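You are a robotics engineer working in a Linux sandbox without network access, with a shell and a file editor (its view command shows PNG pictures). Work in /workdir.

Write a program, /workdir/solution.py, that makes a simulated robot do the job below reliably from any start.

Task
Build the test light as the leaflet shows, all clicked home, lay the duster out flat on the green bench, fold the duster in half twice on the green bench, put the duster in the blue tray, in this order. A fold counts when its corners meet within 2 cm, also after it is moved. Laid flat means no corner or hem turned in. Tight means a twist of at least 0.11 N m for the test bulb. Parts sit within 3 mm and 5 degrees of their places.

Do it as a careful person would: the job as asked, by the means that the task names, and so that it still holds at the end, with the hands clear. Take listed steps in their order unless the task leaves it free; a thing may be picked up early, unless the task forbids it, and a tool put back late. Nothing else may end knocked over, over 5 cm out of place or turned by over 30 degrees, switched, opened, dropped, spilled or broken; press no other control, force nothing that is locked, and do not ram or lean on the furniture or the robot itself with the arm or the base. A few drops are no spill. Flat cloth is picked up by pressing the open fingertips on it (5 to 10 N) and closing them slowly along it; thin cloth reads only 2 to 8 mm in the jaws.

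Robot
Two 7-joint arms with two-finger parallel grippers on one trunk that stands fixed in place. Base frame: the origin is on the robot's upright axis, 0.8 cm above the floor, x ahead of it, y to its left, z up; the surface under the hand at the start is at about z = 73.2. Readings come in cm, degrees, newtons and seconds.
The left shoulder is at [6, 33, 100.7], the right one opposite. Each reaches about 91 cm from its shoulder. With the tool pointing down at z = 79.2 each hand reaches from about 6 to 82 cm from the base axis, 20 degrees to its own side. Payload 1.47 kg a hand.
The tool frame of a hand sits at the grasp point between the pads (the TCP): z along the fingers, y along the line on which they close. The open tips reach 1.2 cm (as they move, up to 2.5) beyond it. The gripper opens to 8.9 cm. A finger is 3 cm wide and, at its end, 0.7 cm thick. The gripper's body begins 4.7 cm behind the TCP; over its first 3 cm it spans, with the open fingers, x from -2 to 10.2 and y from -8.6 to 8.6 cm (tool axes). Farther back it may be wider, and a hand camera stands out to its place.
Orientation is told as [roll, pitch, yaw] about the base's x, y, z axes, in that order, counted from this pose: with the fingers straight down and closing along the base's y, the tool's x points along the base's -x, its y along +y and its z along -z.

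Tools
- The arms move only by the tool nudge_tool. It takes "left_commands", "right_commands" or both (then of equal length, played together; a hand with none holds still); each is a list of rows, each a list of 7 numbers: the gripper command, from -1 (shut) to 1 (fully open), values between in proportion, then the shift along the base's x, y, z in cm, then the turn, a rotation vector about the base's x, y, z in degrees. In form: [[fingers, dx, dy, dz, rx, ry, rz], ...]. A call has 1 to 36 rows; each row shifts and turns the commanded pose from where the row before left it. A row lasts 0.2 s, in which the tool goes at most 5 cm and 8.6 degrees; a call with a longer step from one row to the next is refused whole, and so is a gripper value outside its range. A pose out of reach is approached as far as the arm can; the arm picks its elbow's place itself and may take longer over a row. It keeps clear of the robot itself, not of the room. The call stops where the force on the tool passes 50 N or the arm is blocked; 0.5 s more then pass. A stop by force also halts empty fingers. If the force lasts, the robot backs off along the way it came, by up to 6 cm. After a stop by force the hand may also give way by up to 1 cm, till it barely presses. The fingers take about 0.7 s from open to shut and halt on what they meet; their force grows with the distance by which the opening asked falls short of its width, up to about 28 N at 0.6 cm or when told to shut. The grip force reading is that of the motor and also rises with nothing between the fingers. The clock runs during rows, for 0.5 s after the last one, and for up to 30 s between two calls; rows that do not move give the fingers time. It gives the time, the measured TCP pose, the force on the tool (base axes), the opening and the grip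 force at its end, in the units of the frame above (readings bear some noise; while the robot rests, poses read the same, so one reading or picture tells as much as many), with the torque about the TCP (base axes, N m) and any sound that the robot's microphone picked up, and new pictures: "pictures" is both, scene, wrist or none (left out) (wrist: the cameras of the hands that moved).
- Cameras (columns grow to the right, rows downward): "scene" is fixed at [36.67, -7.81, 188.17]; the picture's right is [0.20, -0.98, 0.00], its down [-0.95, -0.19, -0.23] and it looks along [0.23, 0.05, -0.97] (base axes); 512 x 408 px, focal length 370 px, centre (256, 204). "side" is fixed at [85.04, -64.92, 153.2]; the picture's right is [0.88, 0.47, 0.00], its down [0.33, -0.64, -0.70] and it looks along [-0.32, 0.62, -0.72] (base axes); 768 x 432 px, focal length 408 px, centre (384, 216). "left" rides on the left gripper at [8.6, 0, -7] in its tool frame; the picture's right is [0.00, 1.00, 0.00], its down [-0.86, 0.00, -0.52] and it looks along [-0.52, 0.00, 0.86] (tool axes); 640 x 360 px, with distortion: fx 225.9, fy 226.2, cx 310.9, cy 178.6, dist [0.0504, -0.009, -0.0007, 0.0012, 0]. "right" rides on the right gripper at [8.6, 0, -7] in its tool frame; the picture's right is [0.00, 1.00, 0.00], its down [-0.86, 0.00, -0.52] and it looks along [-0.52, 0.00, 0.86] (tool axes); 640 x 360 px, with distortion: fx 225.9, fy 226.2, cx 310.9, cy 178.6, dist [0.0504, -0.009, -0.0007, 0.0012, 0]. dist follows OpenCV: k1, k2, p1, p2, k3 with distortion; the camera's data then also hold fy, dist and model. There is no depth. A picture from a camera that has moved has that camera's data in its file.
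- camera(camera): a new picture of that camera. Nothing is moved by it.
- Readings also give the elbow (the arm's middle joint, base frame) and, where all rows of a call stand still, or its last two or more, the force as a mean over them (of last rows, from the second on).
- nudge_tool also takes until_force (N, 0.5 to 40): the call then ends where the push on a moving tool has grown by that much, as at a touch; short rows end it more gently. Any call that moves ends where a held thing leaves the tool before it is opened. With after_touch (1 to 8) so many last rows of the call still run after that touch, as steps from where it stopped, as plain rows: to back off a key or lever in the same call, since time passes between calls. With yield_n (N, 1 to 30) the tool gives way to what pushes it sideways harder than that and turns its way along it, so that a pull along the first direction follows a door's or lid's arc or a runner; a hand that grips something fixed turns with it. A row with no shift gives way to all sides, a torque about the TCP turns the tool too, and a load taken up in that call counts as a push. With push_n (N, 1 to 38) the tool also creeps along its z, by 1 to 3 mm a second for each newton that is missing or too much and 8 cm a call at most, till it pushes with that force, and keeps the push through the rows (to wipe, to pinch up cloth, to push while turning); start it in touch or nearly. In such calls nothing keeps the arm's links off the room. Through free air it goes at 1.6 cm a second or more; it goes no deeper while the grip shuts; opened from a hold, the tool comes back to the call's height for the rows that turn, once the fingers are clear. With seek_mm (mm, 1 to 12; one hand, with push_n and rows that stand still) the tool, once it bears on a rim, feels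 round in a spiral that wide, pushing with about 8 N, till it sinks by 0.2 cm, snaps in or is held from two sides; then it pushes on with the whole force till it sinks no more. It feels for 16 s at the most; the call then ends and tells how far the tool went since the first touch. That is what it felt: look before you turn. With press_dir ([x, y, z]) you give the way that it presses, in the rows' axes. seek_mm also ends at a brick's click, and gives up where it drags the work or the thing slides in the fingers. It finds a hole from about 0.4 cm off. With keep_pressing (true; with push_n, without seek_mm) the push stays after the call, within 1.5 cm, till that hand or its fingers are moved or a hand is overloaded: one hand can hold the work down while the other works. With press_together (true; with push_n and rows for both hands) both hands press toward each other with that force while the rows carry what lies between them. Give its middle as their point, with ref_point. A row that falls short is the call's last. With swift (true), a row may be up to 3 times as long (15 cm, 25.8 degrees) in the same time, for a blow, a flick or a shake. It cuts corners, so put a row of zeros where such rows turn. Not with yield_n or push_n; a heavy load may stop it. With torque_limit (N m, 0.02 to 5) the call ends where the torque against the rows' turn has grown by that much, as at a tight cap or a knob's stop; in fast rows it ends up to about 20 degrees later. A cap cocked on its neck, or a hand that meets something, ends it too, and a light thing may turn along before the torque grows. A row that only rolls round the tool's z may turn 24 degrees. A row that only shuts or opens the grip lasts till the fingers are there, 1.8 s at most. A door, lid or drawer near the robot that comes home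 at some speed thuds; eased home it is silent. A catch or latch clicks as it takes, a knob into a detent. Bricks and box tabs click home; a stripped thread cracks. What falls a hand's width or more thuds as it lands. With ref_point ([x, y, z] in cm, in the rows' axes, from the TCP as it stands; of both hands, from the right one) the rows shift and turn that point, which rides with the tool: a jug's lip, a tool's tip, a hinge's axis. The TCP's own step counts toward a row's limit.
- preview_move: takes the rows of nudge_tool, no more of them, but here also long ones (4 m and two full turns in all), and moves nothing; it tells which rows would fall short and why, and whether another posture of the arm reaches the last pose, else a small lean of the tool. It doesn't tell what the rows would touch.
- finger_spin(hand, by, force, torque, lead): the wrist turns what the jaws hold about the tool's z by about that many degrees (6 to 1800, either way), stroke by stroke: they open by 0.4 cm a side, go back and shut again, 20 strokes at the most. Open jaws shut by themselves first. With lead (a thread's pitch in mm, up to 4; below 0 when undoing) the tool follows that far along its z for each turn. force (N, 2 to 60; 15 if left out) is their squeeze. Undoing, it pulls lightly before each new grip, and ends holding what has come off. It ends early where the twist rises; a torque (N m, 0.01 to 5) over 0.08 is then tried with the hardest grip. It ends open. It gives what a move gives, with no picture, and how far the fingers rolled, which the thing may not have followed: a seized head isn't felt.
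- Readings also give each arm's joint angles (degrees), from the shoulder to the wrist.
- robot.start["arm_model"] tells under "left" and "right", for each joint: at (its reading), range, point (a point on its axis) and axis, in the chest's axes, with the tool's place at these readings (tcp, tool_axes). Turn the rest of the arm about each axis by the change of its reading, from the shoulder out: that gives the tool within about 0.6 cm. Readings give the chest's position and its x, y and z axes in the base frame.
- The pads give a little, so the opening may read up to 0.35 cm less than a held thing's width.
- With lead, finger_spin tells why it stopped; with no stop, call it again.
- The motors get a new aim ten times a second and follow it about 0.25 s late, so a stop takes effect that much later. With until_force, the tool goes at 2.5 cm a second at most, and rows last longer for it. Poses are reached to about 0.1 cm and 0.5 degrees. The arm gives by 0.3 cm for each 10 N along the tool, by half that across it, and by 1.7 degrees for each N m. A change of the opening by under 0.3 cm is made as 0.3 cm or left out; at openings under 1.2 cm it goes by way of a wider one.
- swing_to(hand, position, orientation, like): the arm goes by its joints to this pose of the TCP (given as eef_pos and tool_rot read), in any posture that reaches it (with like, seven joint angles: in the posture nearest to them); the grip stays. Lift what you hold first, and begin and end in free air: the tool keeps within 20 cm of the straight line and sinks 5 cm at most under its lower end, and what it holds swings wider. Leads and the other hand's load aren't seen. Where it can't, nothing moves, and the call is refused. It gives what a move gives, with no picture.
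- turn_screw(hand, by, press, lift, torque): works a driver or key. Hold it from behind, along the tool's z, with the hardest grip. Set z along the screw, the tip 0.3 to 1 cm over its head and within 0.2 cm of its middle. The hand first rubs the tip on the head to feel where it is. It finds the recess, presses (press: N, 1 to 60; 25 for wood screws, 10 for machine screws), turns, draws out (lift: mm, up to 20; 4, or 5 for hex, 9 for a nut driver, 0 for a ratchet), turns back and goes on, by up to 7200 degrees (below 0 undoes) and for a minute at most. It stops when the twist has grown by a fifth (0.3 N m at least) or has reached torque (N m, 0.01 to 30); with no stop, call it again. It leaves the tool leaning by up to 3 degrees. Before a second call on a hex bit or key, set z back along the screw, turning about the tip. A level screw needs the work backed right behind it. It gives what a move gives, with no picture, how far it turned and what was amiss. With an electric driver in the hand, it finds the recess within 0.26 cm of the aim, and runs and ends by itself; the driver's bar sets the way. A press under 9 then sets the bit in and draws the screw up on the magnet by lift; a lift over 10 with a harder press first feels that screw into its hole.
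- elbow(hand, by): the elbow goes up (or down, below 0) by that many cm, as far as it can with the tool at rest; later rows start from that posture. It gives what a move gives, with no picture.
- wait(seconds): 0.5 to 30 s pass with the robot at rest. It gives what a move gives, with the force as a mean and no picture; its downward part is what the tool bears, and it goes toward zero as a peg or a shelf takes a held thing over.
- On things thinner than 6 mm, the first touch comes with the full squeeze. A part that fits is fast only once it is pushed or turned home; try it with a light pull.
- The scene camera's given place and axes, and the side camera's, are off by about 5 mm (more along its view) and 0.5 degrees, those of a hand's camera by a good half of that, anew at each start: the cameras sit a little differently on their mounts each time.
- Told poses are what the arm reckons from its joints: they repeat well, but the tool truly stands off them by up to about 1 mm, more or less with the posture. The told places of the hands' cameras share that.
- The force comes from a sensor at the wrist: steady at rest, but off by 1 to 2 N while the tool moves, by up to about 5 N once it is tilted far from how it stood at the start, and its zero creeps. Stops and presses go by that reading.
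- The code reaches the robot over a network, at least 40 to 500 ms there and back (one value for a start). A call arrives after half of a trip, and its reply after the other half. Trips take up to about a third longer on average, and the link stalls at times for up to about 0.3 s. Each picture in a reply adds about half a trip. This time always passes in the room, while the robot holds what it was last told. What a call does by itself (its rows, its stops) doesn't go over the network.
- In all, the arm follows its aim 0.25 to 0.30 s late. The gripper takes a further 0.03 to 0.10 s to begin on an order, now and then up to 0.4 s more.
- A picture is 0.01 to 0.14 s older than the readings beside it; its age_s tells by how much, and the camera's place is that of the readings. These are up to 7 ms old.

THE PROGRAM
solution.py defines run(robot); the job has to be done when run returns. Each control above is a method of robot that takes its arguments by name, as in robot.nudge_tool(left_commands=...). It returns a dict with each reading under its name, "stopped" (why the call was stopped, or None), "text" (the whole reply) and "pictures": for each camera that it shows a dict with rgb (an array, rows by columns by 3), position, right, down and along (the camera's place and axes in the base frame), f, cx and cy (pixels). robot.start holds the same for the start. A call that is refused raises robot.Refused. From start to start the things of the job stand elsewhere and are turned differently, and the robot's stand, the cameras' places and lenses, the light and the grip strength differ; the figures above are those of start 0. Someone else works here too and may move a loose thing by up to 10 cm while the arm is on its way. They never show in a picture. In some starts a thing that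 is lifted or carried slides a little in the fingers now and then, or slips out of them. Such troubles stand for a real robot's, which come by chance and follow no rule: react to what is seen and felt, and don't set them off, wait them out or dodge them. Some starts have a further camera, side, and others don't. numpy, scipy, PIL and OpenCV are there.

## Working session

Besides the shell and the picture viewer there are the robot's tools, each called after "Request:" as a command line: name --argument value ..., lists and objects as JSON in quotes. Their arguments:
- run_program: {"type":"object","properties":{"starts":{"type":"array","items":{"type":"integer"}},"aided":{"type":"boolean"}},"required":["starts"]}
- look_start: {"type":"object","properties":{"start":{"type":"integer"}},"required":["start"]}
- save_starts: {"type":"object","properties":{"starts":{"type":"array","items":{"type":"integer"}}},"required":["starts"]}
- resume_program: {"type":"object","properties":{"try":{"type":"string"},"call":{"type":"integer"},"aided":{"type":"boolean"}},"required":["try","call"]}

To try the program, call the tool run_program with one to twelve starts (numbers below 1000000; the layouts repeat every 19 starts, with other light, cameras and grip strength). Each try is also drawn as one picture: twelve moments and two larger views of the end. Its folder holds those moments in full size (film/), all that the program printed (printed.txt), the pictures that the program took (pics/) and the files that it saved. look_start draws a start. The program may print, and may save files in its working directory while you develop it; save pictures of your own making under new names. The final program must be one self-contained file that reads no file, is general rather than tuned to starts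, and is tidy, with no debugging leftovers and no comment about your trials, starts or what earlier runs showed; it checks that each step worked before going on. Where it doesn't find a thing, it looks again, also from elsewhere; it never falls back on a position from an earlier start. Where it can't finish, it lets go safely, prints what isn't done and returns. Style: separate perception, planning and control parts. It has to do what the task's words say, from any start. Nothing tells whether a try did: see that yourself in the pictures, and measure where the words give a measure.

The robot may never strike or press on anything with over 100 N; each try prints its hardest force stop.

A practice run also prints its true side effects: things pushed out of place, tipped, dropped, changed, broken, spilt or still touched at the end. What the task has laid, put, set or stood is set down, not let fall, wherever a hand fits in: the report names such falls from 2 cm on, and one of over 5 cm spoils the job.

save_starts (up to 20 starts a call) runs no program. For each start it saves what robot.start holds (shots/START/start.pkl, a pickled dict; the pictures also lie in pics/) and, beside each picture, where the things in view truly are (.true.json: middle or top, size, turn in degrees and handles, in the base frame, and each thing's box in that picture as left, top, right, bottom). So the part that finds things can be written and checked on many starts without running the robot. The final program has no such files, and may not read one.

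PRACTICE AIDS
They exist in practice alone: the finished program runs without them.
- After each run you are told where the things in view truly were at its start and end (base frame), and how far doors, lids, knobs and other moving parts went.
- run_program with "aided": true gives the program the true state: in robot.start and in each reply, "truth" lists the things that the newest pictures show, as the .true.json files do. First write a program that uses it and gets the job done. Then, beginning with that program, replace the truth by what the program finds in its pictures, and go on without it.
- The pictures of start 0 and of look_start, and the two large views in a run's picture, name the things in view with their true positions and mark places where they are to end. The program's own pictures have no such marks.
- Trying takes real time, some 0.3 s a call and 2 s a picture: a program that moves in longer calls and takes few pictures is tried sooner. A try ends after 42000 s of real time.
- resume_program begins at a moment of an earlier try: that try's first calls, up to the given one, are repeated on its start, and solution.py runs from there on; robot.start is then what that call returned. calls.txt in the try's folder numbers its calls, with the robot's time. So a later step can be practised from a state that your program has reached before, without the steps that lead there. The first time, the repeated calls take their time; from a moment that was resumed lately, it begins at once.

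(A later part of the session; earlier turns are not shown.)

Request:
run_program --starts '[100,104,105,106,107,108,109,110,111,112,113,115]' --aided true

```text
start 100: the program ran to its end; ended at 1257 s after 649 calls; force stops 0; side effects: none; picture: runs/165_start100/film.png
truly, at the start (base frame, cm): skirt ring middle [34.1, -12.0, 74.8], turned -160.0 degrees; bulb holder middle [29.0, -4.1, 75.9], turned -80.0 degrees; test bulb middle [33.4, 5.0, 75.8], turned -70.0 degrees; switch module middle [57.0, -8.7, 75.0], turned -85.0 degrees; fuse bridge middle [56.2, 11.4, 74.6], turned 114.0 degrees; pilot neon middle [35.3, -5.8, 74.6], turned -128.0 degrees; probe terminal middle [56.9, -20.8, 74.6], turned -84.0 degrees; duster middle [44.5, 18.4, 75.6], its own corners [[37.2, 25.3, 75.8], [37.8, 15.9, 73.9], [40.6, 6.2, 76.7], [52.0, 22.4, 73.9]], 33% lying open; green bench top [56.7, -27.3, 73.9], turned -94.0 degrees; blue tray top [46.3, 47.0, 74.3], turned -94.0 degrees; solder reel middle [42.4, -38.4, 78.2], turned -94.0 degrees; folded beige shorts middle [39.0, -40.8, 76.3], turned -92.0 degrees; blue tray middle [46.3, 47.0, 75.3], turned -94.0 degrees; folded beige shorts middle [37.1, -42.1, 74.6], turned -95.0 degrees; red tape middle [35.4, -46.5, 78.0], turned -94.0 degrees; leaflet middle [73.6, -11.8, 87.1], turned -103.0 degrees
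truly, at the end (base frame, cm): skirt ring middle [45.7, -2.9, 78.8], turned -41.0 degrees; bulb holder middle [45.7, -2.9, 78.1], turned -3.0 degrees; test bulb middle [45.7, -2.9, 81.8], turned 117.0 degrees; switch module middle [45.3, -8.5, 77.2], turned -94.0 degrees; fuse bridge middle [47.0, -14.0, 77.2], turned -94.0 degrees; pilot neon middle [43.1, -11.9, 77.1], turned -9.0 degrees; probe terminal middle [42.9, -14.9, 77.2], turned -148.0 degrees; duster middle [47.4, 46.4, 74.5], its own corners [[40.0, 41.2, 74.4], [39.9, 41.1, 74.5], [39.8, 41.1, 74.6], [39.9, 41.1, 74.3]], 26% lying open; green bench top [56.7, -27.3, 73.9], turned -94.0 degrees; blue tray top [46.3, 47.0, 74.3], turned -94.0 degrees; red tape middle [35.4, -46.5, 78.0], turned -94.0 degrees; solder reel middle [42.4, -38.4, 78.2], turned -94.0 degrees; blue tray middle [46.3, 47.0, 75.3], turned -94.0 degrees; folded beige shorts middle [39.0, -40.8, 76.3], turned -92.0 degrees; folded beige shorts middle [37.1, -42.1, 74.6], turned -95.0 degrees; dish middle [60.5, -45.6, 75.0], turned -94.0 degrees

start 104: the program ran to its end; ended at 1270 s after 676 calls; force stops 0; side effects: none; picture: runs/165_start104/film.png
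truly, at the start (base frame, cm): skirt ring middle [46.0, -1.6, 74.0], turned -144.0 degrees; bulb holder middle [36.9, -9.4, 75.1], turned 153.0 degrees; test bulb middle [67.5, -9.0, 75.1], turned -64.0 degrees; switch module middle [44.0, 12.4, 74.3], turned -145.0 degrees; fuse bridge middle [73.1, -0.4, 73.8], turned 132.0 degrees; pilot neon middle [60.5, -20.3, 73.8], turned 128.0 degrees; probe terminal middle [68.5, -22.6, 73.8], turned 56.0 degrees; duster middle [60.7, 22.8, 75.1], its own corners [[53.8, 29.5, 73.9], [56.8, 21.3, 73.5], [60.6, 17.7, 76.7], [65.5, 29.3, 73.2]], 26% lying open; green bench top [63.3, -26.4, 73.2], turned -104.0 degrees; blue tray top [66.3, 48.5, 73.5], turned -104.0 degrees; grey shorts middle [38.5, -78.5, 76.5], its own corners (two of the hem, then the upper outer ends) [[34.4, -76.3, 73.3], [32.1, -89.2, 73.3], [42.3, -91.5, 73.7], [48.3, -77.8, 73.4]], the middle of its top edge [38.7, -86.3, 73.3], 18% lying open; red tape middle [39.0, -41.6, 77.3], turned -104.0 degrees; dish middle [63.9, -45.1, 74.2], turned -104.0 degrees; solder reel middle [47.3, -34.9, 77.5], turned -104.0 degrees; folded beige shorts middle [43.5, -36.6, 75.6], turned -103.0 degrees; folded beige shorts middle [41.4, -37.6, 73.9], turned -105.0 degrees
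truly, at the end (base frame, cm): skirt ring middle [56.9, -0.4, 78.0], turned -53.0 degrees; bulb holder middle [56.8, -0.5, 77.3], turned -116.0 degrees; test bulb middle [56.8, -0.5, 81.1], turned 137.0 degrees; switch module middle [55.5, -6.0, 76.5], turned -104.0 degrees; fuse bridge middle [56.1, -11.6, 76.5], turned -104.0 degrees; pilot neon middle [52.7, -8.9, 76.4], turned -128.0 degrees; probe terminal middle [52.0, -11.8, 76.5], turned -93.0 degrees; duster middle [67.2, 47.6, 73.9], its own corners [[59.4, 43.3, 74.0], [59.0, 44.2, 73.7], [58.6, 43.8, 73.6], [59.2, 44.1, 74.0]], 26% lying open; green bench top [63.3, -26.4, 73.2], turned -104.0 degrees; blue tray top [66.3, 48.5, 73.5], turned -104.0 degrees; red tape middle [39.0, -41.6, 77.3], turned -104.0 degrees; solder reel middle [47.3, -34.9, 77.5], turned -104.0 degrees; folded beige shorts middle [43.5, -36.6, 75.6], turned -103.0 degrees; folded beige shorts middle [41.4, -37.6, 73.9], turned -105.0 degrees; dish middle [63.9, -45.1, 74.2], turned -104.0 degrees; blue tray middle [66.3, 48.5, 74.5], turned -104.0 degrees

start 105: the program ran to its end; ended at 1138 s after 665 calls; force stops 0; side effects: none; picture: runs/165_start105/film.png
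truly, at the start (base frame, cm): skirt ring middle [42.9, -14.4, 75.1], turned -165.0 degrees; bulb holder middle [73.3, -5.7, 76.2], turned 55.0 degrees; test bulb middle [46.6, 0.5, 76.1], turned 160.0 degrees; switch module middle [69.5, -13.2, 75.3], turned 115.0 degrees; fuse bridge middle [62.4, 3.1, 74.9], turned 36.0 degrees; pilot neon middle [49.5, -9.0, 74.9], turned 156.0 degrees; probe terminal middle [60.5, -23.7, 74.9], turned 92.0 degrees; duster middle [54.9, 20.9, 75.8], its own corners [[49.1, 29.4, 74.2], [50.1, 19.6, 74.3], [55.7, 14.1, 76.5], [60.2, 25.5, 74.2]], 30% lying open; green bench top [65.2, -29.4, 74.2], turned -98.0 degrees; blue tray top [61.2, 45.5, 74.6], turned -98.0 degrees; solder reel middle [50.1, -39.3, 78.5], turned -98.0 degrees; folded beige shorts middle [46.5, -41.3, 76.6], turned -97.0 degrees; folded beige shorts middle [44.5, -42.5, 74.9], turned -100.0 degrees; red tape middle [42.4, -46.7, 78.3], turned -98.0 degrees
truly, at the end (base frame, cm): skirt ring middle [56.3, -4.1, 79.1], turned -72.0 degrees; bulb holder middle [56.3, -4.1, 78.4], turned 147.0 degrees; test bulb middle [56.3, -4.1, 82.1], turned 106.0 degrees; switch module middle [55.5, -9.7, 77.5], turned -98.0 degrees; fuse bridge middle [56.7, -15.3, 77.5], turned 81.0 degrees; pilot neon middle [53.0, -12.9, 77.4], turned -103.0 degrees; probe terminal middle [52.6, -15.9, 77.5], turned -88.0 degrees; duster middle [62.2, 44.9, 74.9], its own corners [[54.7, 40.1, 74.9], [54.5, 40.0, 74.8], [54.4, 39.7, 74.6], [54.5, 40.8, 75.3]], 26% lying open; green bench top [65.2, -29.4, 74.2], turned -98.0 degrees; blue tray top [61.2, 45.5, 74.6], turned -98.0 degrees; red tape middle [42.4, -46.7, 78.3], turned -98.0 degrees; folded beige shorts middle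 [46.5, -41.3, 76.6], turned -97.0 degrees; solder reel middle [50.1, -39.3, 78.5], turned -98.0 degrees; folded beige shorts middle [44.5, -42.5, 74.9], turned -100.0 degrees; blue tray middle [61.2, 45.5, 75.6], turned -98.0 degrees; dish middle [67.5, -47.9, 75.3], turned -98.0 degrees

start 106: the program ran to its end; ended at 1097 s after 655 calls; force stops 0; side effects: none; picture: runs/165_start106/film.png
truly, at the start (base frame, cm): skirt ring middle [35.9, -21.2, 75.6], turned 96.0 degrees; bulb holder middle [44.4, -2.1, 76.7], turned -153.0 degrees; test bulb middle [34.5, -3.5, 76.6], turned 70.0 degrees; switch module middle [68.8, -32.8, 75.9], turned 175.0 degrees; fuse bridge middle [61.7, -29.8, 75.4], turned 31.0 degrees; pilot neon middle [65.5, -24.1, 75.4], turned 109.0 degrees; probe terminal middle [40.8, -16.2, 75.4], turned 130.0 degrees; duster middle [57.9, 16.5, 76.2], its own corners [[50.1, 24.4, 75.6], [51.9, 14.6, 74.9], [54.8, 2.4, 77.1], [66.1, 21.0, 74.8]], 36% lying open; green bench top [59.5, -35.9, 74.7], turned -101.0 degrees; blue tray top [59.2, 39.1, 75.1], turned -101.0 degrees; red tape middle [35.8, -52.1, 78.9], turned -101.0 degrees; folded beige shorts middle [40.2, -46.9, 77.1], turned -100.0 degrees; solder reel middle [43.9, -45.1, 79.0], turned -101.0 degrees; folded beige shorts middle [38.0, -48.0, 75.5], turned -103.0 degrees; grey shorts middle [36.9, -89.0, 78.1], its own corners (two of the hem, then the upper outer ends) [[32.7, -87.0, 74.9], [31.0, -100.0, 74.9], [41.3, -101.9, 75.3], [46.7, -87.9, 74.9]], the middle of its top edge [37.5, -96.8, 74.9], 18% lying open; dish middle [60.8, -54.6, 75.8], turned -101.0 degrees
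truly, at the end (base frame, cm): skirt ring middle [51.9, -10.2, 79.6], turned 161.0 degrees; bulb holder middle [51.9, -10.2, 78.9], turned -90.0 degrees; test bulb middle [51.9, -10.2, 82.7], turned 110.0 degrees; switch module middle [50.7, -15.8, 78.1], turned -101.0 degrees; fuse bridge middle [51.7, -21.4, 78.0], turned -102.0 degrees; pilot neon middle [48.1, -18.9, 78.0], turned -177.0 degrees; probe terminal middle [47.5, -21.8, 78.0], turned -69.0 degrees; duster middle [60.2, 39.8, 75.5], its own corners [[53.3, 45.8, 75.5], [54.3, 47.0, 75.3], [54.1, 46.9, 75.2], [55.3, 46.9, 75.2]], 26% lying open; green bench top [59.5, -35.9, 74.7], turned -101.0 degrees; blue tray top [59.2, 39.1, 75.1], turned -101.0 degrees; red tape middle [35.8, -52.1, 78.9], turned -101.0 degrees; solder reel middle [43.9, -45.1, 79.0], turned -101.0 degrees; folded beige shorts middle [40.2, -46.9, 77.1], turned -100.0 degrees; blue tray middle [59.2, 39.1, 76.1], turned -101.0 degrees; folded beige shorts middle [38.0, -48.0, 75.5], turned -103.0 degrees; dish middle [60.8, -54.6, 75.8], turned -101.0 degrees

start 107: the program ran to its end; ended at 1523 s after 792 calls; force stops 0; side effects: pressed on wallx- with the arm or base; picture: runs/165_start107/film.png
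truly, at the start (base frame, cm): skirt ring middle [38.7, -24.3, 75.1], turned -28.0 degrees; bulb holder middle [60.7, -13.9, 76.2], turned -117.0 degrees; test bulb middle [69.2, -13.1, 76.1], turned 78.0 degrees; switch module middle [48.0, -17.3, 75.3], turned -175.0 degrees; fuse bridge middle [55.5, 4.9, 74.9], turned 29.0 degrees; pilot neon middle [69.2, -2.9, 74.9], turned -84.0 degrees; probe terminal middle [38.8, -2.8, 74.9], turned 172.0 degrees; duster middle [53.1, 16.5, 75.9], its own corners [[43.3, 20.3, 74.3], [48.2, 11.2, 74.3], [52.7, 5.4, 74.3], [59.4, 22.8, 74.3]], 35% lying open; green bench top [69.0, -25.7, 74.2], turned -79.0 degrees; blue tray top [40.4, 43.6, 74.6], turned -79.0 degrees; solder reel middle [58.0, -40.0, 78.5], turned -79.0 degrees; folded beige shorts middle [55.2, -43.2, 76.6], turned -78.0 degrees; folded beige shorts middle [53.7, -45.0, 75.0], turned -81.0 degrees; blue tray middle [40.4, 43.6, 75.6], turned -79.0 degrees; red tape middle [53.2, -49.6, 78.4], turned -79.0 degrees
truly, at the end (base frame, cm): skirt ring middle [52.2, -4.9, 79.1], turned 85.0 degrees; bulb holder middle [52.2, -4.8, 78.4], turned -48.0 degrees; test bulb middle [52.2, -4.8, 82.1], turned 85.0 degrees; switch module middle [53.3, -10.4, 77.6], turned -78.0 degrees; fuse bridge middle [56.2, -15.2, 77.5], turned 101.0 degrees; pilot neon middle [52.0, -14.2, 77.5], turned 97.0 degrees; probe terminal middle [52.5, -17.1, 77.5], turned -30.0 degrees; duster middle [41.2, 44.7, 75.1], its own corners [[48.1, 39.1, 74.9], [47.9, 38.8, 74.9], [48.0, 37.7, 74.7], [47.9, 39.5, 74.8]], 25% lying open; green bench top [69.0, -25.7, 74.2], turned -79.0 degrees; blue tray top [40.4, 43.6, 74.6], turned -79.0 degrees; blue tray middle [40.4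, 43.6, 75.6], turned -79.0 degrees; red tape middle [53.2, -49.6, 78.4], turned -79.0 degrees; folded beige shorts middle [55.2, -43.2, 76.6], turned -78.0 degrees; solder reel middle [58.0, -40.0, 78.5], turned -79.0 degrees; folded beige shorts middle [53.7, -45.0, 75.0], turned -81.0 degrees; dish middle [77.3, -42.4, 75.3], turned -79.0 degrees
The duster: stopped in row 1 (left hand): the arm was blocked (forearm on something outside); the commanded pose is now the measured one; looking again.
The duster: stopped in row 1 (left hand): the arm was blocked (forearm on something outside); the commanded pose is now the measured one; looking again.
The duster: stopped in row 12 (left hand): the arm was blocked (forearm on something outside); the commanded pose is now the measured one; looking again.
The duster: stopped in row 12 (left hand): the arm was blocked (forearm on something outside); the commanded pose is now the measured one; looking again.

start 108: the program ran to its end; ended at 1281 s after 667 calls; force stops 0; side effects: none; picture: runs/165_start108/film.png
truly, at the start (base frame, cm): skirt ring middle [44.8, 17.8, 74.7], turned 63.0 degrees; bulb holder middle [45.7, -5.9, 75.8], turned -135.0 degrees; test bulb middle [68.5, -9.5, 75.7], turned -145.0 degrees; switch module middle [42.1, 3.1, 74.9], turned -56.0 degrees; fuse bridge middle [74.6, 16.6, 74.5], turned 82.0 degrees; pilot neon middle [62.9, 12.9, 74.5], turned -58.0 degrees; probe terminal middle [51.3, -3.5, 74.5], turned 153.0 degrees; duster middle [53.4, 31.2, 76.0], its own corners [[45.1, 31.8, 73.8], [50.7, 27.1, 73.9], [53.4, 28.1, 78.0], [58.7, 40.9, 73.8]], 26% lying open; green bench top [71.8, -16.1, 73.8], turned -85.0 degrees; blue tray top [51.1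, 56.0, 74.2], turned -85.0 degrees; solder reel middle [59.3, -29.1, 78.1], turned -85.0 degrees; folded beige shorts middle [56.2, -31.9, 76.2], turned -84.0 degrees; folded beige shorts middle [54.5, -33.5, 74.5], turned -87.0 degrees; red tape middle [53.5, -38.1, 77.9], turned -85.0 degrees
truly, at the end (base frame, cm): skirt ring middle [57.5, 6.5, 78.7], turned 140.0 degrees; bulb holder middle [57.5, 6.5, 78.0], turned -59.0 degrees; test bulb middle [57.5, 6.5, 81.7], turned 59.0 degrees; switch module middle [57.9, 0.9, 77.1], turned -85.0 degrees; fuse bridge middle [60.3, -4.2, 77.1], turned -86.0 degrees; pilot neon middle [56.2, -2.8, 77.0], turned 52.0 degrees; probe terminal middle [56.4, -5.8, 77.1], turned -162.0 degrees; duster middle [52.2, 55.1, 74.4], its own corners [[45.6, 48.9, 75.2], [46.6, 50.0, 74.7], [45.3, 48.9, 74.4], [45.6, 49.5, 75.1]], 26% lying open; green bench top [71.8, -16.1, 73.8], turned -85.0 degrees; blue tray top [51.1, 56.0, 74.2], turned -85.0 degrees; red tape middle [53.5, -38.1, 77.9], turned -85.0 degrees; folded beige shorts middle [56.2, -31.9, 76.2], turned -84.0 degrees; solder reel middle [59.3, -29.1, 78.1], turned -85.0 degrees; folded beige shorts middle [54.5, -33.5, 74.5], turned -87.0 degrees; blue tray middle [51.1, 56.0, 75.2], turned -85.0 degrees; dish middle [78.2, -33.6, 74.9], turned -85.0 degrees

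start 109: the program ran to its end; ended at 1512 s after 904 calls; force stops 0; side effects: none; picture: runs/165_start109/film.png
truly, at the start (base frame, cm): skirt ring middle [37.0, -24.7, 75.5], turned 80.0 degrees; bulb holder middle [64.5, -8.6, 76.6], turned -143.0 degrees; test bulb middle [70.1, -20.8, 76.4], turned 147.0 degrees; switch module middle [44.7, -21.5, 75.7], turned -136.0 degrees; fuse bridge middle [71.9, -13.7, 75.3], turned -174.0 degrees; pilot neon middle [58.8, -35.2, 75.3], turned -47.0 degrees; probe terminal middle [67.3, -30.9, 75.3], turned -88.0 degrees; duster middle [55.6, 7.5, 76.1], its own corners [[47.0, 13.5, 74.6], [50.4, 4.1, 74.6], [54.2, -4.2, 75.9], [63.9, 14.2, 74.6]], 32% lying open; green bench top [65.5, -41.6, 74.6], turned -94.0 degrees; blue tray top [55.8, 32.8, 75.0], turned -94.0 degrees; solder reel middle [51.2, -52.6, 78.9], turned -94.0 degrees; folded beige shorts middle [47.7, -55.0, 77.0], turned -93.0 degrees; blue tray middle [55.8, 32.8, 76.0], turned -94.0 degrees; folded beige shorts middle [45.8, -56.3, 75.3], turned -95.0 degrees
truly, at the end (base frame, cm): skirt ring middle [54.7, -17.1, 79.5], turned 166.0 degrees; bulb holder middle [54.7, -17.1, 78.8], turned -54.0 degrees; test bulb middle [54.7, -17.1, 82.5], turned 102.0 degrees; switch module middle [54.3, -22.8, 77.9], turned -94.0 degrees; fuse bridge middle [55.9, -28.2, 77.9], turned 86.0 degrees; pilot neon middle [52.1, -26.1, 77.8], turned -94.0 degrees; probe terminal middle [51.8, -29.1, 77.9], turned 99.0 degrees; duster middle [55.4, 31.9, 75.3], its own corners [[62.4, 27.2, 75.2], [61.6, 24.8, 75.0], [61.6, 24.5, 75.1], [62.1, 26.3, 75.0]], 27% lying open; green bench top [65.5, -41.6, 74.6], turned -94.0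 degrees; blue tray top [55.8, 32.8, 75.0], turned -94.0 degrees; blue tray middle [55.8, 32.8, 76.0], turned -94.0 degrees; red tape middle [44.1, -60.6, 78.7], turned -94.0 degrees; folded beige shorts middle [47.7, -55.0, 77.0], turned -93.0 degrees; folded beige shorts middle [45.8, -56.3, 75.3], turned -95.0 degrees; solder reel middle [51.2, -52.6, 78.9], turned -94.0 degrees
The fuse bridge: it has moved; looking again.
The duster: its hem wasn't caught well; looking again.
The duster: its hem wasn't caught well; looking again.
The duster: its hem wasn't caught well; looking again.
The duster: its hem wasn't caught well; looking again.

start 110: the program ran to its end; ended at 1167 s after 659 calls; force stops 0; side effects: none; picture: runs/165_start110/film.png
truly, at the start (base frame, cm): skirt ring middle [40.3, -15.8, 74.6], turned 154.0 degrees; bulb holder middle [47.6, -14.9, 75.7], turned 41.0 degrees; test bulb middle [71.5, -17.4, 75.6], turned -80.0 degrees; switch module middle [42.3, 3.6, 74.9], turned 33.0 degrees; fuse bridge middle [72.3, 3.3, 74.4], turned 74.0 degrees; pilot neon middle [53.0, -0.2, 74.4], turned -151.0 degrees; probe terminal middle [78.1, 6.5, 74.4], turned 135.0 degrees; duster middle [60.0, 13.0, 75.8], its own corners [[52.0, 18.4, 73.8], [55.0, 9.6, 73.8], [57.7, 8.0, 78.6], [62.5, 18.9, 73.8]], 23% lying open; green bench top [68.7, -27.0, 73.7], turned -97.0 degrees; blue tray top [62.6, 47.8, 74.1], turned -97.0 degrees; solder reel middle [53.9, -37.3, 78.0], turned -97.0 degrees; folded beige shorts middle [50.4, -39.4, 76.1], turned -96.0 degrees
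truly, at the end (base frame, cm): skirt ring middle [59.2, -1.9, 78.6], turned -140.0 degrees; bulb holder middle [59.2, -1.9, 77.9], turned 106.0 degrees; test bulb middle [59.2, -1.9, 81.7], turned 71.0 degrees; switch module middle [58.5, -7.6, 77.1], turned -97.0 degrees; fuse bridge middle [59.8, -13.1, 77.0], turned -96.0 degrees; pilot neon middle [56.1, -10.8, 77.0], turned -101.0 degrees; probe terminal middle [55.7, -13.8, 77.0], turned -175.0 degrees; duster middle [63.6, 46.9, 74.4], its own corners [[56.1, 42.3, 74.6], [56.0, 42.1, 74.5], [55.6, 41.8, 74.2], [56.2, 42.6, 74.9]], 26% lying open; green bench top [68.7, -27.0, 73.7], turned -97.0 degrees; blue tray top [62.6, 47.8, 74.1], turned -97.0 degrees; red tape middle [46.5, -44.9, 77.9], turned -97.0 degrees; folded beige shorts middle [50.4, -39.4, 76.1], turned -96.0 degrees; solder reel middle [53.9, -37.3, 78.0], turned -97.0 degrees; folded beige shorts middle [48.3, -40.7, 74.5], turned -98.0 degrees; blue tray middle [62.6, 47.8, 75.1], turned -97.0 degrees; dish middle [71.6, -45.4, 74.8], turned -97.0 degrees

start 111: the program ran to its end; ended at 427 s after 256 calls; force stops 0; side effects: none; picture: runs/165_start111/film.png
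truly, at the start (base frame, cm): skirt ring middle [36.4, 0.4, 75.6], turned -64.0 degrees; bulb holder middle [54.6, 24.3, 76.7], turned 142.0 degrees; test bulb middle [41.4, 13.3, 76.6], turned 180.0 degrees; switch module middle [35.3, 30.5, 75.9], turned 71.0 degrees; fuse bridge middle [44.9, 21.2, 75.4], turned 59.0 degrees; pilot neon middle [65.0, 25.9, 75.4], turned 72.0 degrees; probe terminal middle [67.9, 19.6, 75.4], turned -24.0 degrees; duster middle [48.5, 39.1, 76.3], its own corners [[38.8, 40.5, 74.8], [46.3, 34.9, 74.8], [50.8, 37.5, 77.8], [50.8, 50.3, 75.0]], 29% lying open; green bench top [67.2, -4.9, 74.7], turned -78.0 degrees; blue tray top [36.8, 63.7, 75.1], turned -78.0 degrees; solder reel middle [56.6, -19.5, 79.0], turned -78.0 degrees; folded beige shorts middle [54.0, -22.7, 77.1], turned -76.0 degrees; folded beige shorts middle [52.5, -24.6, 75.5], turned -79.0 degrees; red tape middle [52.1, -29.2, 78.9], turned -78.0 degrees
truly, at the end (base frame, cm): skirt ring middle [49.9, 15.6, 79.6], turned 26.0 degrees; bulb holder middle [49.9, 15.6, 78.9], turned -129.0 degrees; test bulb middle [49.9, 15.6, 83.3], turned 114.0 degrees; switch module middle [35.3, 30.5, 75.9], turned 71.0 degrees; fuse bridge middle [44.9, 21.2, 75.4], turned 59.0 degrees; pilot neon middle [65.0, 25.9, 75.4], turned 72.0 degrees; probe terminal middle [67.9, 19.6, 75.4], turned -24.0 degrees; duster middle [48.5, 39.1, 76.3], its own corners [[38.8, 40.5, 74.8], [46.3, 34.9, 74.8], [50.8, 37.5, 77.8], [50.8, 50.3, 75.0]], 29% lying open; green bench top [67.2, -4.9, 74.7], turned -78.0 degrees; blue tray top [36.8, 63.7, 75.1], turned -78.0 degrees; red tape middle [52.1, -29.2, 78.9], turned -78.0 degrees; blue tray middle [36.8, 63.7, 76.1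], turned -78.0 degrees; folded beige shorts middle [54.0, -22.7, 77.1], turned -76.0 degrees; folded beige shorts middle [52.5, -24.6, 75.5], turned -79.0 degrees; solder reel middle [56.6, -19.5, 79.0], turned -78.0 degrees; dish middle [76.0, -21.4, 75.8], turned -78.0 degrees
Looking the bench over: there is no clear way for the hand's camera
Looking the bench over: there is no clear way for the hand's camera
Stopped because the test bulb is nowhere to be seen. Not done: fit the test bulb; fit the switch; fit the fuse bridge; fit the probe terminal; fit the pilot neon; lay the duster flat, fold it twice and put it in the tray; check the catches.

start 112: the program ran to its end; ended at 1212 s after 587 calls; force stops 0; side effects: none; picture: runs/165_start112/film.png
truly, at the start (base frame, cm): skirt ring middle [47.5, -20.7, 75.7], turned -105.0 degrees; bulb holder middle [44.0, -10.1, 76.8], turned 86.0 degrees; test bulb middle [66.4, -5.6, 78.7], turned -78.0 degrees; switch module middle [49.1, -14.3, 76.0], turned -2.0 degrees; fuse bridge middle [70.8, 1.2, 75.5], turned 74.0 degrees; pilot neon middle [49.3, -0.8, 75.5], turned -160.0 degrees; probe terminal middle [47.4, -4.8, 75.5], turned -27.0 degrees; duster middle [58.9, 19.4, 76.4], its own corners [[50.6, 23.6, 74.9], [56.0, 15.1, 74.9], [63.3, 19.4, 77.6], [64.8, 29.7, 75.0]], 29% lying open; green bench top [72.4, -30.2, 74.8], turned -90.0 degrees; blue tray top [57.7, 43.3, 75.2], turned -90.0 degrees; solder reel middle [58.9, -42.2, 79.1], turned -90.0 degrees; folded beige shorts middle [55.6, -44.7, 77.2], turned -89.0 degrees; folded beige shorts middle [53.8, -46.2, 75.6], turned -92.0 degrees; red tape middle [52.4, -50.7, 79.0], turned -90.0 degrees; blue tray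 middle [57.7, 43.3, 76.2], turned -90.0 degrees
truly, at the end (base frame, cm): skirt ring middle [60.1, -6.6, 79.7], turned -15.0 degrees; bulb holder middle [60.1, -6.5, 79.0], turned 175.0 degrees; test bulb middle [60.1, -6.5, 82.7], turned 18.0 degrees; switch module middle [60.0, -12.2, 78.2], turned -90.0 degrees; fuse bridge middle [62.0, -17.5, 78.1], turned -90.0 degrees; pilot neon middle [58.0, -15.7, 78.1], turned -109.0 degrees; probe terminal middle [58.0, -18.7, 78.1], turned -147.0 degrees; duster middle [58.4, 42.7, 75.5], its own corners [[50.9, 37.0, 75.5], [51.3, 37.1, 75.4], [51.1, 36.6, 75.3], [51.2, 37.5, 75.6]], 26% lying open; green bench top [72.4, -30.2, 74.8], turned -90.0 degrees; blue tray top [57.7, 43.3, 75.2], turned -90.0 degrees; red tape middle [52.4, -50.7, 79.0], turned -90.0 degrees; blue tray middle [57.7, 43.3, 76.2], turned -90.0 degrees; folded beige shorts middle [55.6, -44.7, 77.2], turned -89.0 degrees; folded beige shorts middle [53.8, -46.2, 75.6], turned -92.0 degrees; solder reel middle [58.9, -42.2, 79.1], turned -90.0 degrees

start 113: the program ran to its end; ended at 1098 s after 611 calls; force stops 0; side effects: none; picture: runs/165_start113/film.png
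truly, at the start (base frame, cm): skirt ring middle [39.2, -20.0, 75.4], turned -164.0 degrees; bulb holder middle [57.1, -4.7, 76.5], turned -81.0 degrees; test bulb middle [68.7, -20.5, 76.4], turned -95.0 degrees; switch module middle [51.4, -2.7, 75.6], turned 167.0 degrees; fuse bridge middle [40.7, -5.2, 75.2], turned -162.0 degrees; pilot neon middle [46.8, -15.8, 75.2], turned 110.0 degrees; probe terminal middle [62.4, -30.7, 75.2], turned 97.0 degrees; duster middle [58.7, 15.2, 76.4], its own corners [[51.6, 22.6, 74.6], [53.3, 13.7, 74.6], [58.7, 11.4, 77.7], [65.3, 20.8, 74.6]], 26% lying open; green bench top [66.4, -36.7, 74.5], turned -98.0 degrees; blue tray top [62.1, 38.2, 74.9], turned -98.0 degrees; solder reel middle [51.3, -46.6, 78.8], turned -98.0 degrees; folded beige shorts middle [47.8, -48.7, 76.9], turned -97.0 degrees; folded beige shorts middle [45.7, -49.9, 75.3], turned -100.0 degrees; red tape middle [43.7, -54.1, 78.7], turned -98.0 degrees; dish middle [68.8, -55.2, 75.6], turned -98.0 degrees; leaflet middle [84.3, -23.0, 87.8], turned -102.0 degrees
truly, at the end (base frame, cm): skirt ring middle [57.4, -11.4, 79.4], turned -74.0 degrees; bulb holder middle [57.4, -11.4, 78.7], turned 9.0 degrees; test bulb middle [57.4, -11.4, 82.4], turned 30.0 degrees; switch module middle [56.6, -17.1, 77.9], turned -98.0 degrees; fuse bridge middle [57.8, -22.6, 77.8], turned 81.0 degrees; pilot neon middle [54.1, -20.3, 77.8], turned 90.0 degrees; probe terminal middle [53.7, -23.2, 77.8], turned -103.0 degrees; duster middle [62.8, 37.2, 75.2], its own corners [[54.9, 32.8, 75.2], [55.0, 33.2, 75.1], [54.8, 32.8, 75.0], [54.6, 33.2, 75.3]], 26% lying open; green bench top [66.4, -36.7, 74.5], turned -98.0 degrees; blue tray top [62.1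, 38.2, 74.9], turned -98.0 degrees; red tape middle [43.7, -54.1, 78.7], turned -98.0 degrees; folded beige shorts middle [47.8, -48.7, 76.9], turned -97.0 degrees; blue tray middle [62.1, 38.2, 75.9], turned -98.0 degrees; solder reel middle [51.3, -46.6, 78.8], turned -98.0 degrees; folded beige shorts middle [45.7, -49.9, 75.3], turned -100.0 degrees; dish middle [68.8, -55.2, 75.6], turned -98.0 degrees

start 115: the program ran to its end; ended at 1363 s after 749 calls; force stops 0; side effects: none; picture: runs/165_start115/film.png
truly, at the start (base frame, cm): skirt ring middle [32.5, 29.5, 74.8], turned 155.0 degrees; bulb holder middle [39.8, 10.4, 75.9], turned 42.0 degrees; test bulb middle [64.1, 24.6, 75.8], turned -124.0 degrees; switch module middle [37.6, 18.4, 75.1], turned -50.0 degrees; fuse bridge middle [62.9, 5.2, 74.6], turned -92.0 degrees; pilot neon middle [51.8, 34.4, 74.6], turned 148.0 degrees; probe terminal middle [70.4, 7.7, 74.6], turned -98.0 degrees; duster middle [41.4, 54.1, 75.5], its own corners [[33.4, 58.2, 74.0], [37.4, 51.0, 74.0], [44.0, 49.3, 77.5], [49.6, 61.7, 74.2]], 31% lying open; green bench top [61.6, 4.1, 73.9], turned -86.0 degrees; blue tray top [41.6, 76.4, 74.3], turned -86.0 degrees; solder reel middle [49.0, -8.8, 78.2], turned -86.0 degrees; folded beige shorts middle [45.9, -11.6, 76.3], turned -85.0 degrees; folded beige shorts middle [44.2, -13.2, 74.7], turned -87.0 degrees; red tape middle [43.1, -17.7, 78.1], turned -86.0 degrees; dish middle [67.9, -13.5, 75.0], turned -86.0 degrees
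truly, at the end (base frame, cm): skirt ring middle [47.6, 26.9, 78.8], turned -132.0 degrees; bulb holder middle [47.5, 26.9, 78.1], turned 116.0 degrees; test bulb middle [47.5, 26.9, 81.9], turned 94.0 degrees; switch module middle [47.9, 21.2, 77.3], turned -86.0 degrees; fuse bridge middle [50.3, 16.1, 77.2], turned -86.0 degrees; pilot neon middle [46.2, 17.6, 77.2], turned -58.0 degrees; probe terminal middle [46.4, 14.6, 77.2], turned -75.0 degrees; duster middle [42.4, 76.0, 74.7], its own corners [[34.5, 71.4, 74.8], [35.9, 69.7, 75.3], [35.7, 69.8, 74.5], [36.5, 69.6, 74.4]], 27% lying open; green bench top [61.6, 4.1, 73.9], turned -86.0 degrees; blue tray top [41.6, 76.4, 74.3], turned -86.0 degrees; red tape middle [43.1, -17.7, 78.1], turned -86.0 degrees; solder reel middle [49.0, -8.8, 78.2], turned -86.0 degrees; folded beige shorts middle [45.9, -11.6, 76.3], turned -85.0 degrees; folded beige shorts middle [44.2, -13.2, 74.7], turned -87.0 degrees; blue tray middle [41.6, 76.4, 75.3], turned -86.0 degrees; dish middle [67.9, -13.5, 75.0], turned -86.0 degrees
The duster: the arm falls short; looking again.
```

```bash
cd /workdir && ./dg.sh 165 | grep .
```

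```text
100(5) 7p t936 5f0: [0.16 0.16] f1=0.86 f1=0.83 [0.2] f2=0.57 f2=0.45 [0.32] f2=0.32 
104(9) 7p t988 5f0: [0.16 0.16] f1=0.73 f1=0.75 [0.2] f2=0.95 f2=1.36 [0.31] f2=1.03 
105(10) 7p t884 4f0: [0.16 0.16] f1=0.66 f1=0.70 [0.2] f2=1.35 f2=1.78 [0.32] f2=1.31 
106(11) 7p t841 5f0: [0.15 0.15] f1=1.06 f1=1.02 [0.19] f2=1.99 f2=2.14 [0.31] f2=2.30 
107(12) 7p t995 12f0: [0.0 0.1] {# 606 nudge_tool STOPPED stopped in row 1 (left hand): the arm was blo} {#606 stopped in row 1 (left hand): the arm was block} {# 607 nudge_tool STOPPED stopped in row 3 (left hand): the arm was blo} [0.17 0.0] {# 628 nudge_tool STOPPED stopped in row 1 (left hand): the arm was blo} {#628 stopped in row 1 (left hand): the arm was block} {# 629 nudge_tool STOPPED stopped in row 3 (left hand): the arm was bl
108(13) 7p t954 6f0: [0.17 0.17] f1=1.76 f1=1.68 [0.2] f2=1.62 f2=1.69 [0.31] f2=1.73 
109(14) 7p t967 13f0: [0.0 0.17] {#666 its hem wasn't caught well} [0.0 0.17] {#702 its hem wasn't caught well} [0.0 0.17] {#751 its hem wasn't caught well} [0.17 0.17] f1=2.02 f1=3.18 [0.21] f2=3.37 f2=3.30 [0.28] {#862 its hem wasn't caught well} f2=2.35 f2=2.38 [0.32] f2=2.82 {EXC Done() [('run', 2502), ('run', 2347), ('lg', 2523)]} 
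110(15) 7p t897 5f0: [0.16 0.16] f1=0.84 f1=0.71 [0.2] f2=1.09 f2=1.20 [0.32] f2=1.22 
111(16) 2p t204 0f0: 
112(17) 7p t915 4f0: [0.17 0.17] f1=0.68 [0.2] f2=1.06 f2=1.09 [0.32] f2=0.95 
113(18) 7p t819 5f0: [0.16 0.16] f1=0.64 f1=0.65 [0.2] f2=0.86 f2=0.95 [0.31] f2=0.54 
115(1) 7p t1017 5f0: [0.17 0.17] f1=1.02 f1=1.51 [0.76] {#686 the arm falls short} f1=1.75 f1=1.14 [0.2] f2=2.10 f2=2.33 [0.33] f2=2.72 
```

```bash
cd /workdir && sed -n '/STATE ring/,$p' runs/165_start111/log.txt | cut -c1-200 | head -20; echo; sed -n '/ folder /,$p' runs/165_start107/log.txt | cut -c1-170 | grep -v PRINT | head -60; grep -h " folder " runs/16[25]*/log.txt | cut -c14-
```

```text
 240 STATE ring #124 t204
 247 inspect #131 v32 t bulb True [-8.68  4.71  1.93] t80 y116 true [-8.83  4.85  1.85] t80
 256  plan left 18>18 w4.5 o6.3 grip[-0.43  1.61  5.86] to [ -9.3 -14.3]
 270  took #139 4.45
 278  over #143 v34 [ 0.01 -0.01  1.53] true [-11.16 -11.23   3.35] t80
 281  set True 1 [0.03 0.01 0.02] [0.16 0.27 0.5 ]
 291 inspect #154 v36 t bulb True [-11.12 -11.18   1.93] t80 y-59 true [-11.07 -11.25   1.85] t80
 291  plan left 33>47 w4.5 o6.3 grip[0.   0.77 6.27] to [0.  5.2]
 302  took #161 4.4
 304    # 163 swing_to was refused: it found no way there; nothing moved
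 313  over #167 v38 [-0.03  0.15  2.99] true [-0.01  5.35 11.55] t1
 317    #168 heard: pop
 317  set True 1 [-0.01  0.08  0.08] [0.46 0.21 0.8 ]
 319    #169 heard: snap
 337 inspect #170 v38 t bulb False [0.   5.2  8.64] t0 y0 true [-0.03  5.25  8.55] t0
 341 PRINT #170 Looking the bench over: there is no clear way for the hand's camera
 343 PRINT #170 Looking the bench over: there is no clear way for the hand's camera
 371 survey #178 v40 False [('bulb', 0, 10), ('itch', -11, 23), ('idge', -4, 12), ('inal', 18, 5), ('neon', 17, 12)]
 375 inspect #181 v41 t bulb False [-0.12  9.84  3.89] t0 y-90 true [-0.03  5.25  8.55] t0
 424 survey #218 v53 True [('itch', -11, 23), ('idge', -4, 12), ('inal', 18, 5), ('neon', 17, 12)]

1041 folder #553 [-1.5  26.75] [-2.46 54.5 ] [-22.5 -60. ] [48. 68.]
1045 look 107 #556 f0 0.36 v91 0 a0.33 [ 5.8 25.2] 
1064 look 107 #565 f0 0.51 v92 0 a0.50 [ 9.7 29.5] 
1092 look 107 #574 f0 0.66 v93 0 a0.65 [-4.8 23.5] 
1117 look 107 #583 f0 0.91 v94 0 a0.91 [-0.  21.7] 
1136 look 107 #592 f0 0.97 v95 1 a0.97 [-5.1 27.6] 
1165   at edge #600 [-23.9  36.9  -0.6] [-23.9   9.6  -0. ] 4.4 6.1
1169   plan l-17:0/15:-12>30 r-24:0/15:10>30 w-180 c23
1179   scoop #604 l 0.0 0.1 y35 z 2.1 1.3
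1185    # 606 nudge_tool STOPPED stopped in row 1 (left hand): the arm was blocked (forearm on something outside); the commanded pose is now the measured one
1189    # 607 nudge_tool STOPPED stopped in row 3 (left hand): the arm was blocked (forearm on something outside); the commanded pose is now the measured one
1200 look 107 #613 f0 0.97 v98 1 a0.98 [-10.2  23. ] 
1245   at edge #622 [-24.1  39.9   0.8] [-23.7  12.9   0.4] 4.2 5.0
1249   plan l-24:0/15:-12>30 r-10:0/15:10>30 w-180 c41
1260   scoop #626 l 0.17 0.0 y39 z 4.2
1269    # 628 nudge_tool STOPPED stopped in row 1 (left hand): the arm was blocked (forearm on something outside); the commanded pose is now the measured one
1275    # 629 nudge_tool STOPPED stopped in row 3 (left hand): the arm was blocked (forearm on something outside); the commanded pose is now the measured one
1300 look 107 #638 f0 0.96 v102 0 a0.94 [-10.5  26.2] 
1322 look 107 #647 f0 0.98 v103 1 a0.98 [ 1.1 29.9] 
1346   at edge #655 [-24.1  36.2   0.6] [-24.3   9.8  -0.3] 6.5 6.3
1350   plan l-0:0/25:0>30 r-24:0/15:10>30 w-180 c73
1361   scoop #659 l 0.17 0.1 y31 z 3.6 2.3
1370    # 661 nudge_tool STOPPED stopped in row 12 (left hand): the arm was blocked (forearm on something outside); the commanded pose is now the measured one
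1371    # 662 nudge_tool STOPPED stopped in row 3 (left hand): the arm was blocked (forearm on something outside); the commanded pose is now the measured one
1380 look 107 #668 f0 0.97 v106 1 a0.97 [-10.2  22.8] 
1401   at edge #677 [-24.3  36.5   0. ] [-23.7   9.7   0.6] 5.3 4.3
1405   plan l-0:0/25:0>30 r-24:0/15:10>30 w-180 c75
1418   scoop #681 l 0.17 0.0 y32 z 3.8 1.6
1431    # 683 nudge_tool STOPPED stopped in row 12 (left hand): the arm was blocked (forearm on something outside); the commanded pose is now the measured one
1434    # 684 nudge_tool STOPPED stopped in row 3 (left hand): the arm was blocked (forearm on something outside); the commanded pose is now the measured one
1444 look 107 #690 f0 0.86 v109 0 a0.83 [-11.   22.2] 
1471 look 107 #699 f0 0.87 v110 0 a0.83 [-10.8  22.3] 
1499 look 107 #708 f0 0.96 v111 1 a0.97 [-2.  24.7] 
1523   at edge #716 [-23.6  35.6   0.3] [-23.6   9.8  -0. ] 6.1 6.1
1526   plan l-0:0/25:-12>30 r-24:0/15:10>30 w-180 c41
1537   scoop #720 l 0.17 0.17 y31 z 3.2 2.5
1541    elbow #722 l [ 60  -9 -30 161   6  36 -54]
1543    elbow #723 r [ 68   4 -16 151 -17  18 146]
1574   hem #729 [-7. 27.] [[0.5, 0.8], [1.5, 1.5]] true [[1.4, 14.6, 0.2], [1.7, -12.3, 0.7]] [-3.8 -1.6  0.7] [1.  0.  1.7]
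1598 look 107 #737 f1 1.81 v116 1 a1.00 [-12.   27.9] [13.3 13.8] [26.9 28. ] [[-6.6, -7.0, -7.3, -5.6], [12.6, 13.4, -13.6, -13.2], [0.6, 0.7, 0.2, 0.3]]
1632 look 107 #746 f1 1.75 v117 1 a1.01 [-10.3  20.1] [13.3 13.9] [27.1 28. ] [[-6.6, -6.9, -7.1, -5.4], [12.6, 13.4, -13.9, -13.5], [0.5, 0.6, 0.2, 0.3]] oh1.8/0.4
1637   plan l-0:0/25:10>30 w180 c0
1647   scoop #751 l 0.21 y20 z 2.7 2.3
1653    elbow #753 l [ 28   0  24 156 -24  22  -5]
1672   hem #756 [ 3. 20.] [[1.0, 0.8], [0.1, -0.1]] true [[0.1, -5.4, 0.3], [0.4, -7.1, 0.2]]
1697 look 107 #761 f2 1.75 v121 1 a1.07 [-3.2 20.3] [14.4 14.6] [13.5 13.5] [[-6.1, -6.5, -7.4, -5.7], [-6.6, -6.9, -6.9, -6.5], [0.3, 0.4, 0.2, 0.2]]
1743 look 107 #773 f2 1.66 v123 1 a1.09 [-16.9  22. ] [14.5 14.8] [13.5 13.5] [[-6.2, -6.6, -7.3, -5.7], [-6.5, -6.9, -6.9, -6.5], [0.3, 0.3, 0.1, 0.2]] oh1.8/1.1
1751   plan l-0:0/25:10>18 w90 c6
1764   scoop #781 l 0.35 y19 z 4.1 3.9 3.2 2.4
1837 look 107 #789 f2 1.81 v127 1 a0.98 [-1.4 55.9] [13.5 12.3] [14.2 14.1] [[6.3, 6.1, 6.0, 6.1], [-6.3, -6.6, -7.7, -5.9], [0.8, 0.8, 0.6, 0.7]]
1840 EXC Done() [('run', 2502), ('run', 2347), ('lg', 2523)]
507 [-1.5  26.69] [-2.52 54.37] [-22.5 -60. ] [48. 68.]
523 [-1.3  26.75] [-2.46 54.5 ] [-22.3 -60. ] [49.5 68.2]
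617 [-1.4  26.66] [-2.38 54.31] [-22.4 -60. ] [48.5 67.9]
521 [-1.5  26.69] [-2.5  54.38] [-22.5 -60. ] [48. 68.]
556 [-1.4  26.66] [-2.43 54.31] [-22.4 -60. ] [48.  67.9]
564 [-1.3  26.69] [-2.43 54.37] [-22.3 -60. ] [48.  68.1]
576 [-1.3  26.72] [-2.37 54.44] [-22.3 -60. ] [47.  67.9]
578 [-1.5  26.66] [-2.38 54.31] [-22.5 -60. ] [48.5 67.9]
651 [-1.3  26.62] [-2.25 54.25] [-22.3 -60. ] [47.5 68. ]
559 [-1.6  26.62] [-2.65 54.25] [-22.6 -60. ] [47.5 67.8]
519 [-1.5  26.72] [-2.61 54.44] [-22.5 -60. ] [47.5 68. ]
510 [-1.5  26.62] [-2.38 54.25] [-22.5 -60. ] [47. 68.]
555 [-1.4  26.75] [-2.5 54.5] [-22.4 -60. ] [48.  67.9]
546 [-1.4  26.66] [-2.38 54.31] [-22.4 -60. ] [48.  67.9]
531 [-1.3  26.62] [-2.35 54.25] [-22.3 -60. ] [48.  67.9]
553 [-1.5  26.75] [-2.46 54.5 ] [-22.5 -60. ] [48. 68.]
524 [-1.4  26.75] [-2.5 54.5] [-22.4 -60. ] [47.5 68. ]
604 [-1.5  26.72] [-2.5  54.44] [-22.5 -60. ] [48.5 67.9]
538 [-1.4  26.69] [-2.38 54.38] [-22.4 -60. ] [47.  67.9]
465 [-1.3  26.69] [-2.38 54.38] [-22.3 -60. ] [48.5 68. ]
484 [-1.4  26.66] [-2.4  54.31] [-22.4 -60. ] [48.5 68. ]
594 [-1.4  26.75] [-2.38 54.5 ] [-22.4 -60. ] [47.5 68.1]
```

```bash
cd /workdir; cut -c1-300 runs/165_start107/printed.txt | head; sed -n '598,612p' runs/165_start107/calls.txt | tr '\n' ';'; ls runs/165_start107/film runs/165_start107/*.png | tr '\n' ' '; python - <<'E'
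import sys; sys.path.insert(0,'dev')
from st import *
for r in ('165_start107/c592','165_start111/ring','165_start115/neon','165_start109/neon'):
    c,S=state(r); print(r,c.left.shoulder,c.right.shoulder)
E
for d in runs/1[3-6]*_start{12,31,50,69,88}; do [ -d $d ] && echo $d $(grep "plan l.*r.*w" $d/log.txt | head -2| cut -c12-70) $(grep scoop $d/log.txt | head -1); done
```

```text
The duster: stopped in row 1 (left hand): the arm was blocked (forearm on something outside); the commanded pose is now the measured one; looking again.
The duster: stopped in row 1 (left hand): the arm was blocked (forearm on something outside); the commanded pose is now the measured one; looking again.
The duster: stopped in row 12 (left hand): the arm was blocked (forearm on something outside); the commanded pose is now the measured one; looking again.
The duster: stopped in row 12 (left hand): the arm was blocked (forearm on something outside); the commanded pose is now the measured one; looking again.
598 1117.2 s nudge_tool;599 1119.8 s nudge_tool;600 1121.2 s nudge_tool;601 1124.7 s nudge_tool;602 1124.9 s camera;603 1127.0 s nudge_tool;604 1129.0 s nudge_tool;605 1130.3 s nudge_tool;606 1134.2 s swing_to;607 1137.5 s swing_to;608 1139.1 s nudge_tool;609 1140.3 s wait;610 1140.5 s camera;611 1153.6 s swing_to;612 1155.7 s swing_to;runs/165_start107/film.png runs/165_start107/shot604_scoop.png runs/165_start107/shot626_scoop.png runs/165_start107/shot659_scoop.png runs/165_start107/shot681_scoop.png runs/165_start107/shot720_scoop.png runs/165_start107/shot751_scoop.png runs/165_start107/shot781_scoop.png runs/165_start107/top00.png runs/165_start107/top01.png runs/165_start107/top02.png runs/165_start107/top03.png runs/165_start107/top04.png runs/165_start107/top05.png runs/165_start107/top06.png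 runs/165_start107/top07.png runs/165_start107/top08.png runs/165_start107/top09.png runs/165_start107/top10.png runs/165_start107/top11.png runs/165_start107/top12.png runs/165_start107/top13.png runs/165_start107/top14.png runs/165_start107/top15.png runs/165_start107/top16.png  runs/165_start107/film: 00_0s.png 01_49s.png 02_90s.png 03_154s.png 04_224s.png 05_374s.png 06_533s.png 07_770s.png 08_901s.png 09_1109s.png 10_1298s.png 11_1523s.png 165_start107/c592 [-38.2   51.03  26.65] [-50.69 -13.75  26.39]
165_start111/ring [-39.11  31.74  25.95] [-53.27 -32.8   26.06]
165_start115/neon [-41.01  14.28  26.74] [-45.57 -51.62  26.84]
165_start109/neon [-52.14  51.74  26.08] [-47.39 -14.18  26.1 ]
runs/135_start50 l-24,0/15,-12>30 r+10,0/20,10>24 w-180 c25 847 scoop #634 l 0.15 0.15 y35 z 4.3 2.8
runs/158_start88 l-10:0/20:-12>30 r-24:0/15:10>30 w-180 c18 1026 scoop #588 l 0.16 0.12 y35 z 4.2 2.0
```

```bash
cd /workdir && python - <<'E'
import cv2,glob,numpy as np
R='runs/165_start107/'
a=[cv2.imread(f) for f in sorted(glob.glob(R+'shot*'))[:5]]
b=[cv2.resize(cv2.imread(R+'top%02d.png'%i),(267,267)) for i in (4,5,7,8,11)]
R='runs/165_start109/'
c=[cv2.imread(f) for f in sorted(glob.glob(R+'shot*'))[:5]]
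d=[cv2.resize(cv2.imread(R+'top%02d.png'%i),(267,267)) for i in (4,5,6,12,13)]
cv2.imwrite('m.png',np.vstack([np.hstack(x) for x in (a,b,c,d)]))
E
sed -n '/ folder /,$p' runs/165_start109/log.txt | cut -c1-150 | grep -v PRINT | sed -n '6,32p'
```

```text
1050 look 109 #652 f0 0.97 v108 1 a0.97 [-4.1 28.6] 
1079   at edge #660 [-23.6  37.2  -1. ] [-24.    9.9   0.1] 5.5 6.1
1083   plan l+-17:0/15:10>30 r+0:0/25:10>24r w-180 c11
1095   scoop #664 l 0.0 0.17 y35 z 4.0 1.1
1114 look 109 #676 f0 0.96 v112 0 a0.94 [-10.1  23.2] 
1135 look 109 #688 f0 0.98 v114 1 a0.98 [ 1.3 29.5] 
1160   at edge #696 [-23.3  36.7  -1.2] [-23.6   9.7  -0.1] 4.0 7.1
1163   plan l+-17:0/15:10>30 r+0:0/25:10>24r w-180 c10
1172   scoop #700 l 0.0 0.17 y35 z 4.0
1191 look 109 #712 f0 0.97 v118 0 a0.96 [-10.   22.8] 
1212 look 109 #724 f0 0.95 v120 0 a0.96 [-10.   22.9] 
1237 look 109 #736 f0 0.97 v122 1 a0.98 [-2.3 26.6] 
1260   at edge #745 [-23.7  36.3  -1.2] [-24.1   9.6   0.3] 5.7 5.8
1264   plan l+-17:0/15:10>30 r+0:0/25:10>24r w-180 c10
1277   scoop #749 l 0.0 0.17 y35 z 4.0
1298 look 109 #761 f0 0.98 v126 0 a0.96 [-10.3  22.7] 
1317 look 109 #773 f0 0.97 v128 0 a0.96 [-9.6 25.8] 
1338 look 109 #785 f0 0.98 v130 1 a0.99 [ 0.6 30. ] 
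1362   at edge #793 [-23.9  36.    0.2] [-24.    9.8  -0.2] 5.6 4.2
1366   plan l+-17:0/15:10>30 r+0:0/25:10>30 w-180 c9
1376   scoop #797 l 0.17 0.17 y34 z 3.6 1.2
1409   hem #804 [-4. 27.] [[1.0, -1.4], [1.9, -0.6]] true [[-1.4, 12.6, -0.0], [2.0, -14.4, -0.0]] [2.2 0.  2.8] [-0.8  0.   0.3]
1441 look 109 #814 f1 2.02 v136 1 a0.92 [-8.9 25.8] [13.5 11.5] [ 2.4 27. ] [[-3.4, -7.0, -7.2, -4.2], [-13.4, 12.5, 13.5, -13.7], [1.8, 0.2, -0.0, -0
1481 look 109 #826 f1 3.18 v138 1 a0.99 [-10.4  29.5] [13.5 13.5] [27.3 27. ] [[-3.5, -6.6, -6.7, -6.4], [-13.4, 13.0, 14.0, -13.5], [1.3, 0.1, -0.2, 
1485   plan l-0:0/25:10>24 w-180 c1
1496   scoop #831 l 0.21 y29 z 2.9 2.7 1.3
1513   hem #835 [ 3. 30.] [[0.6, 0.1], [0.0, 0.5]] true [[-0.1, -3.5, 1.2], [0.1, -6.5, -0.0]]
```

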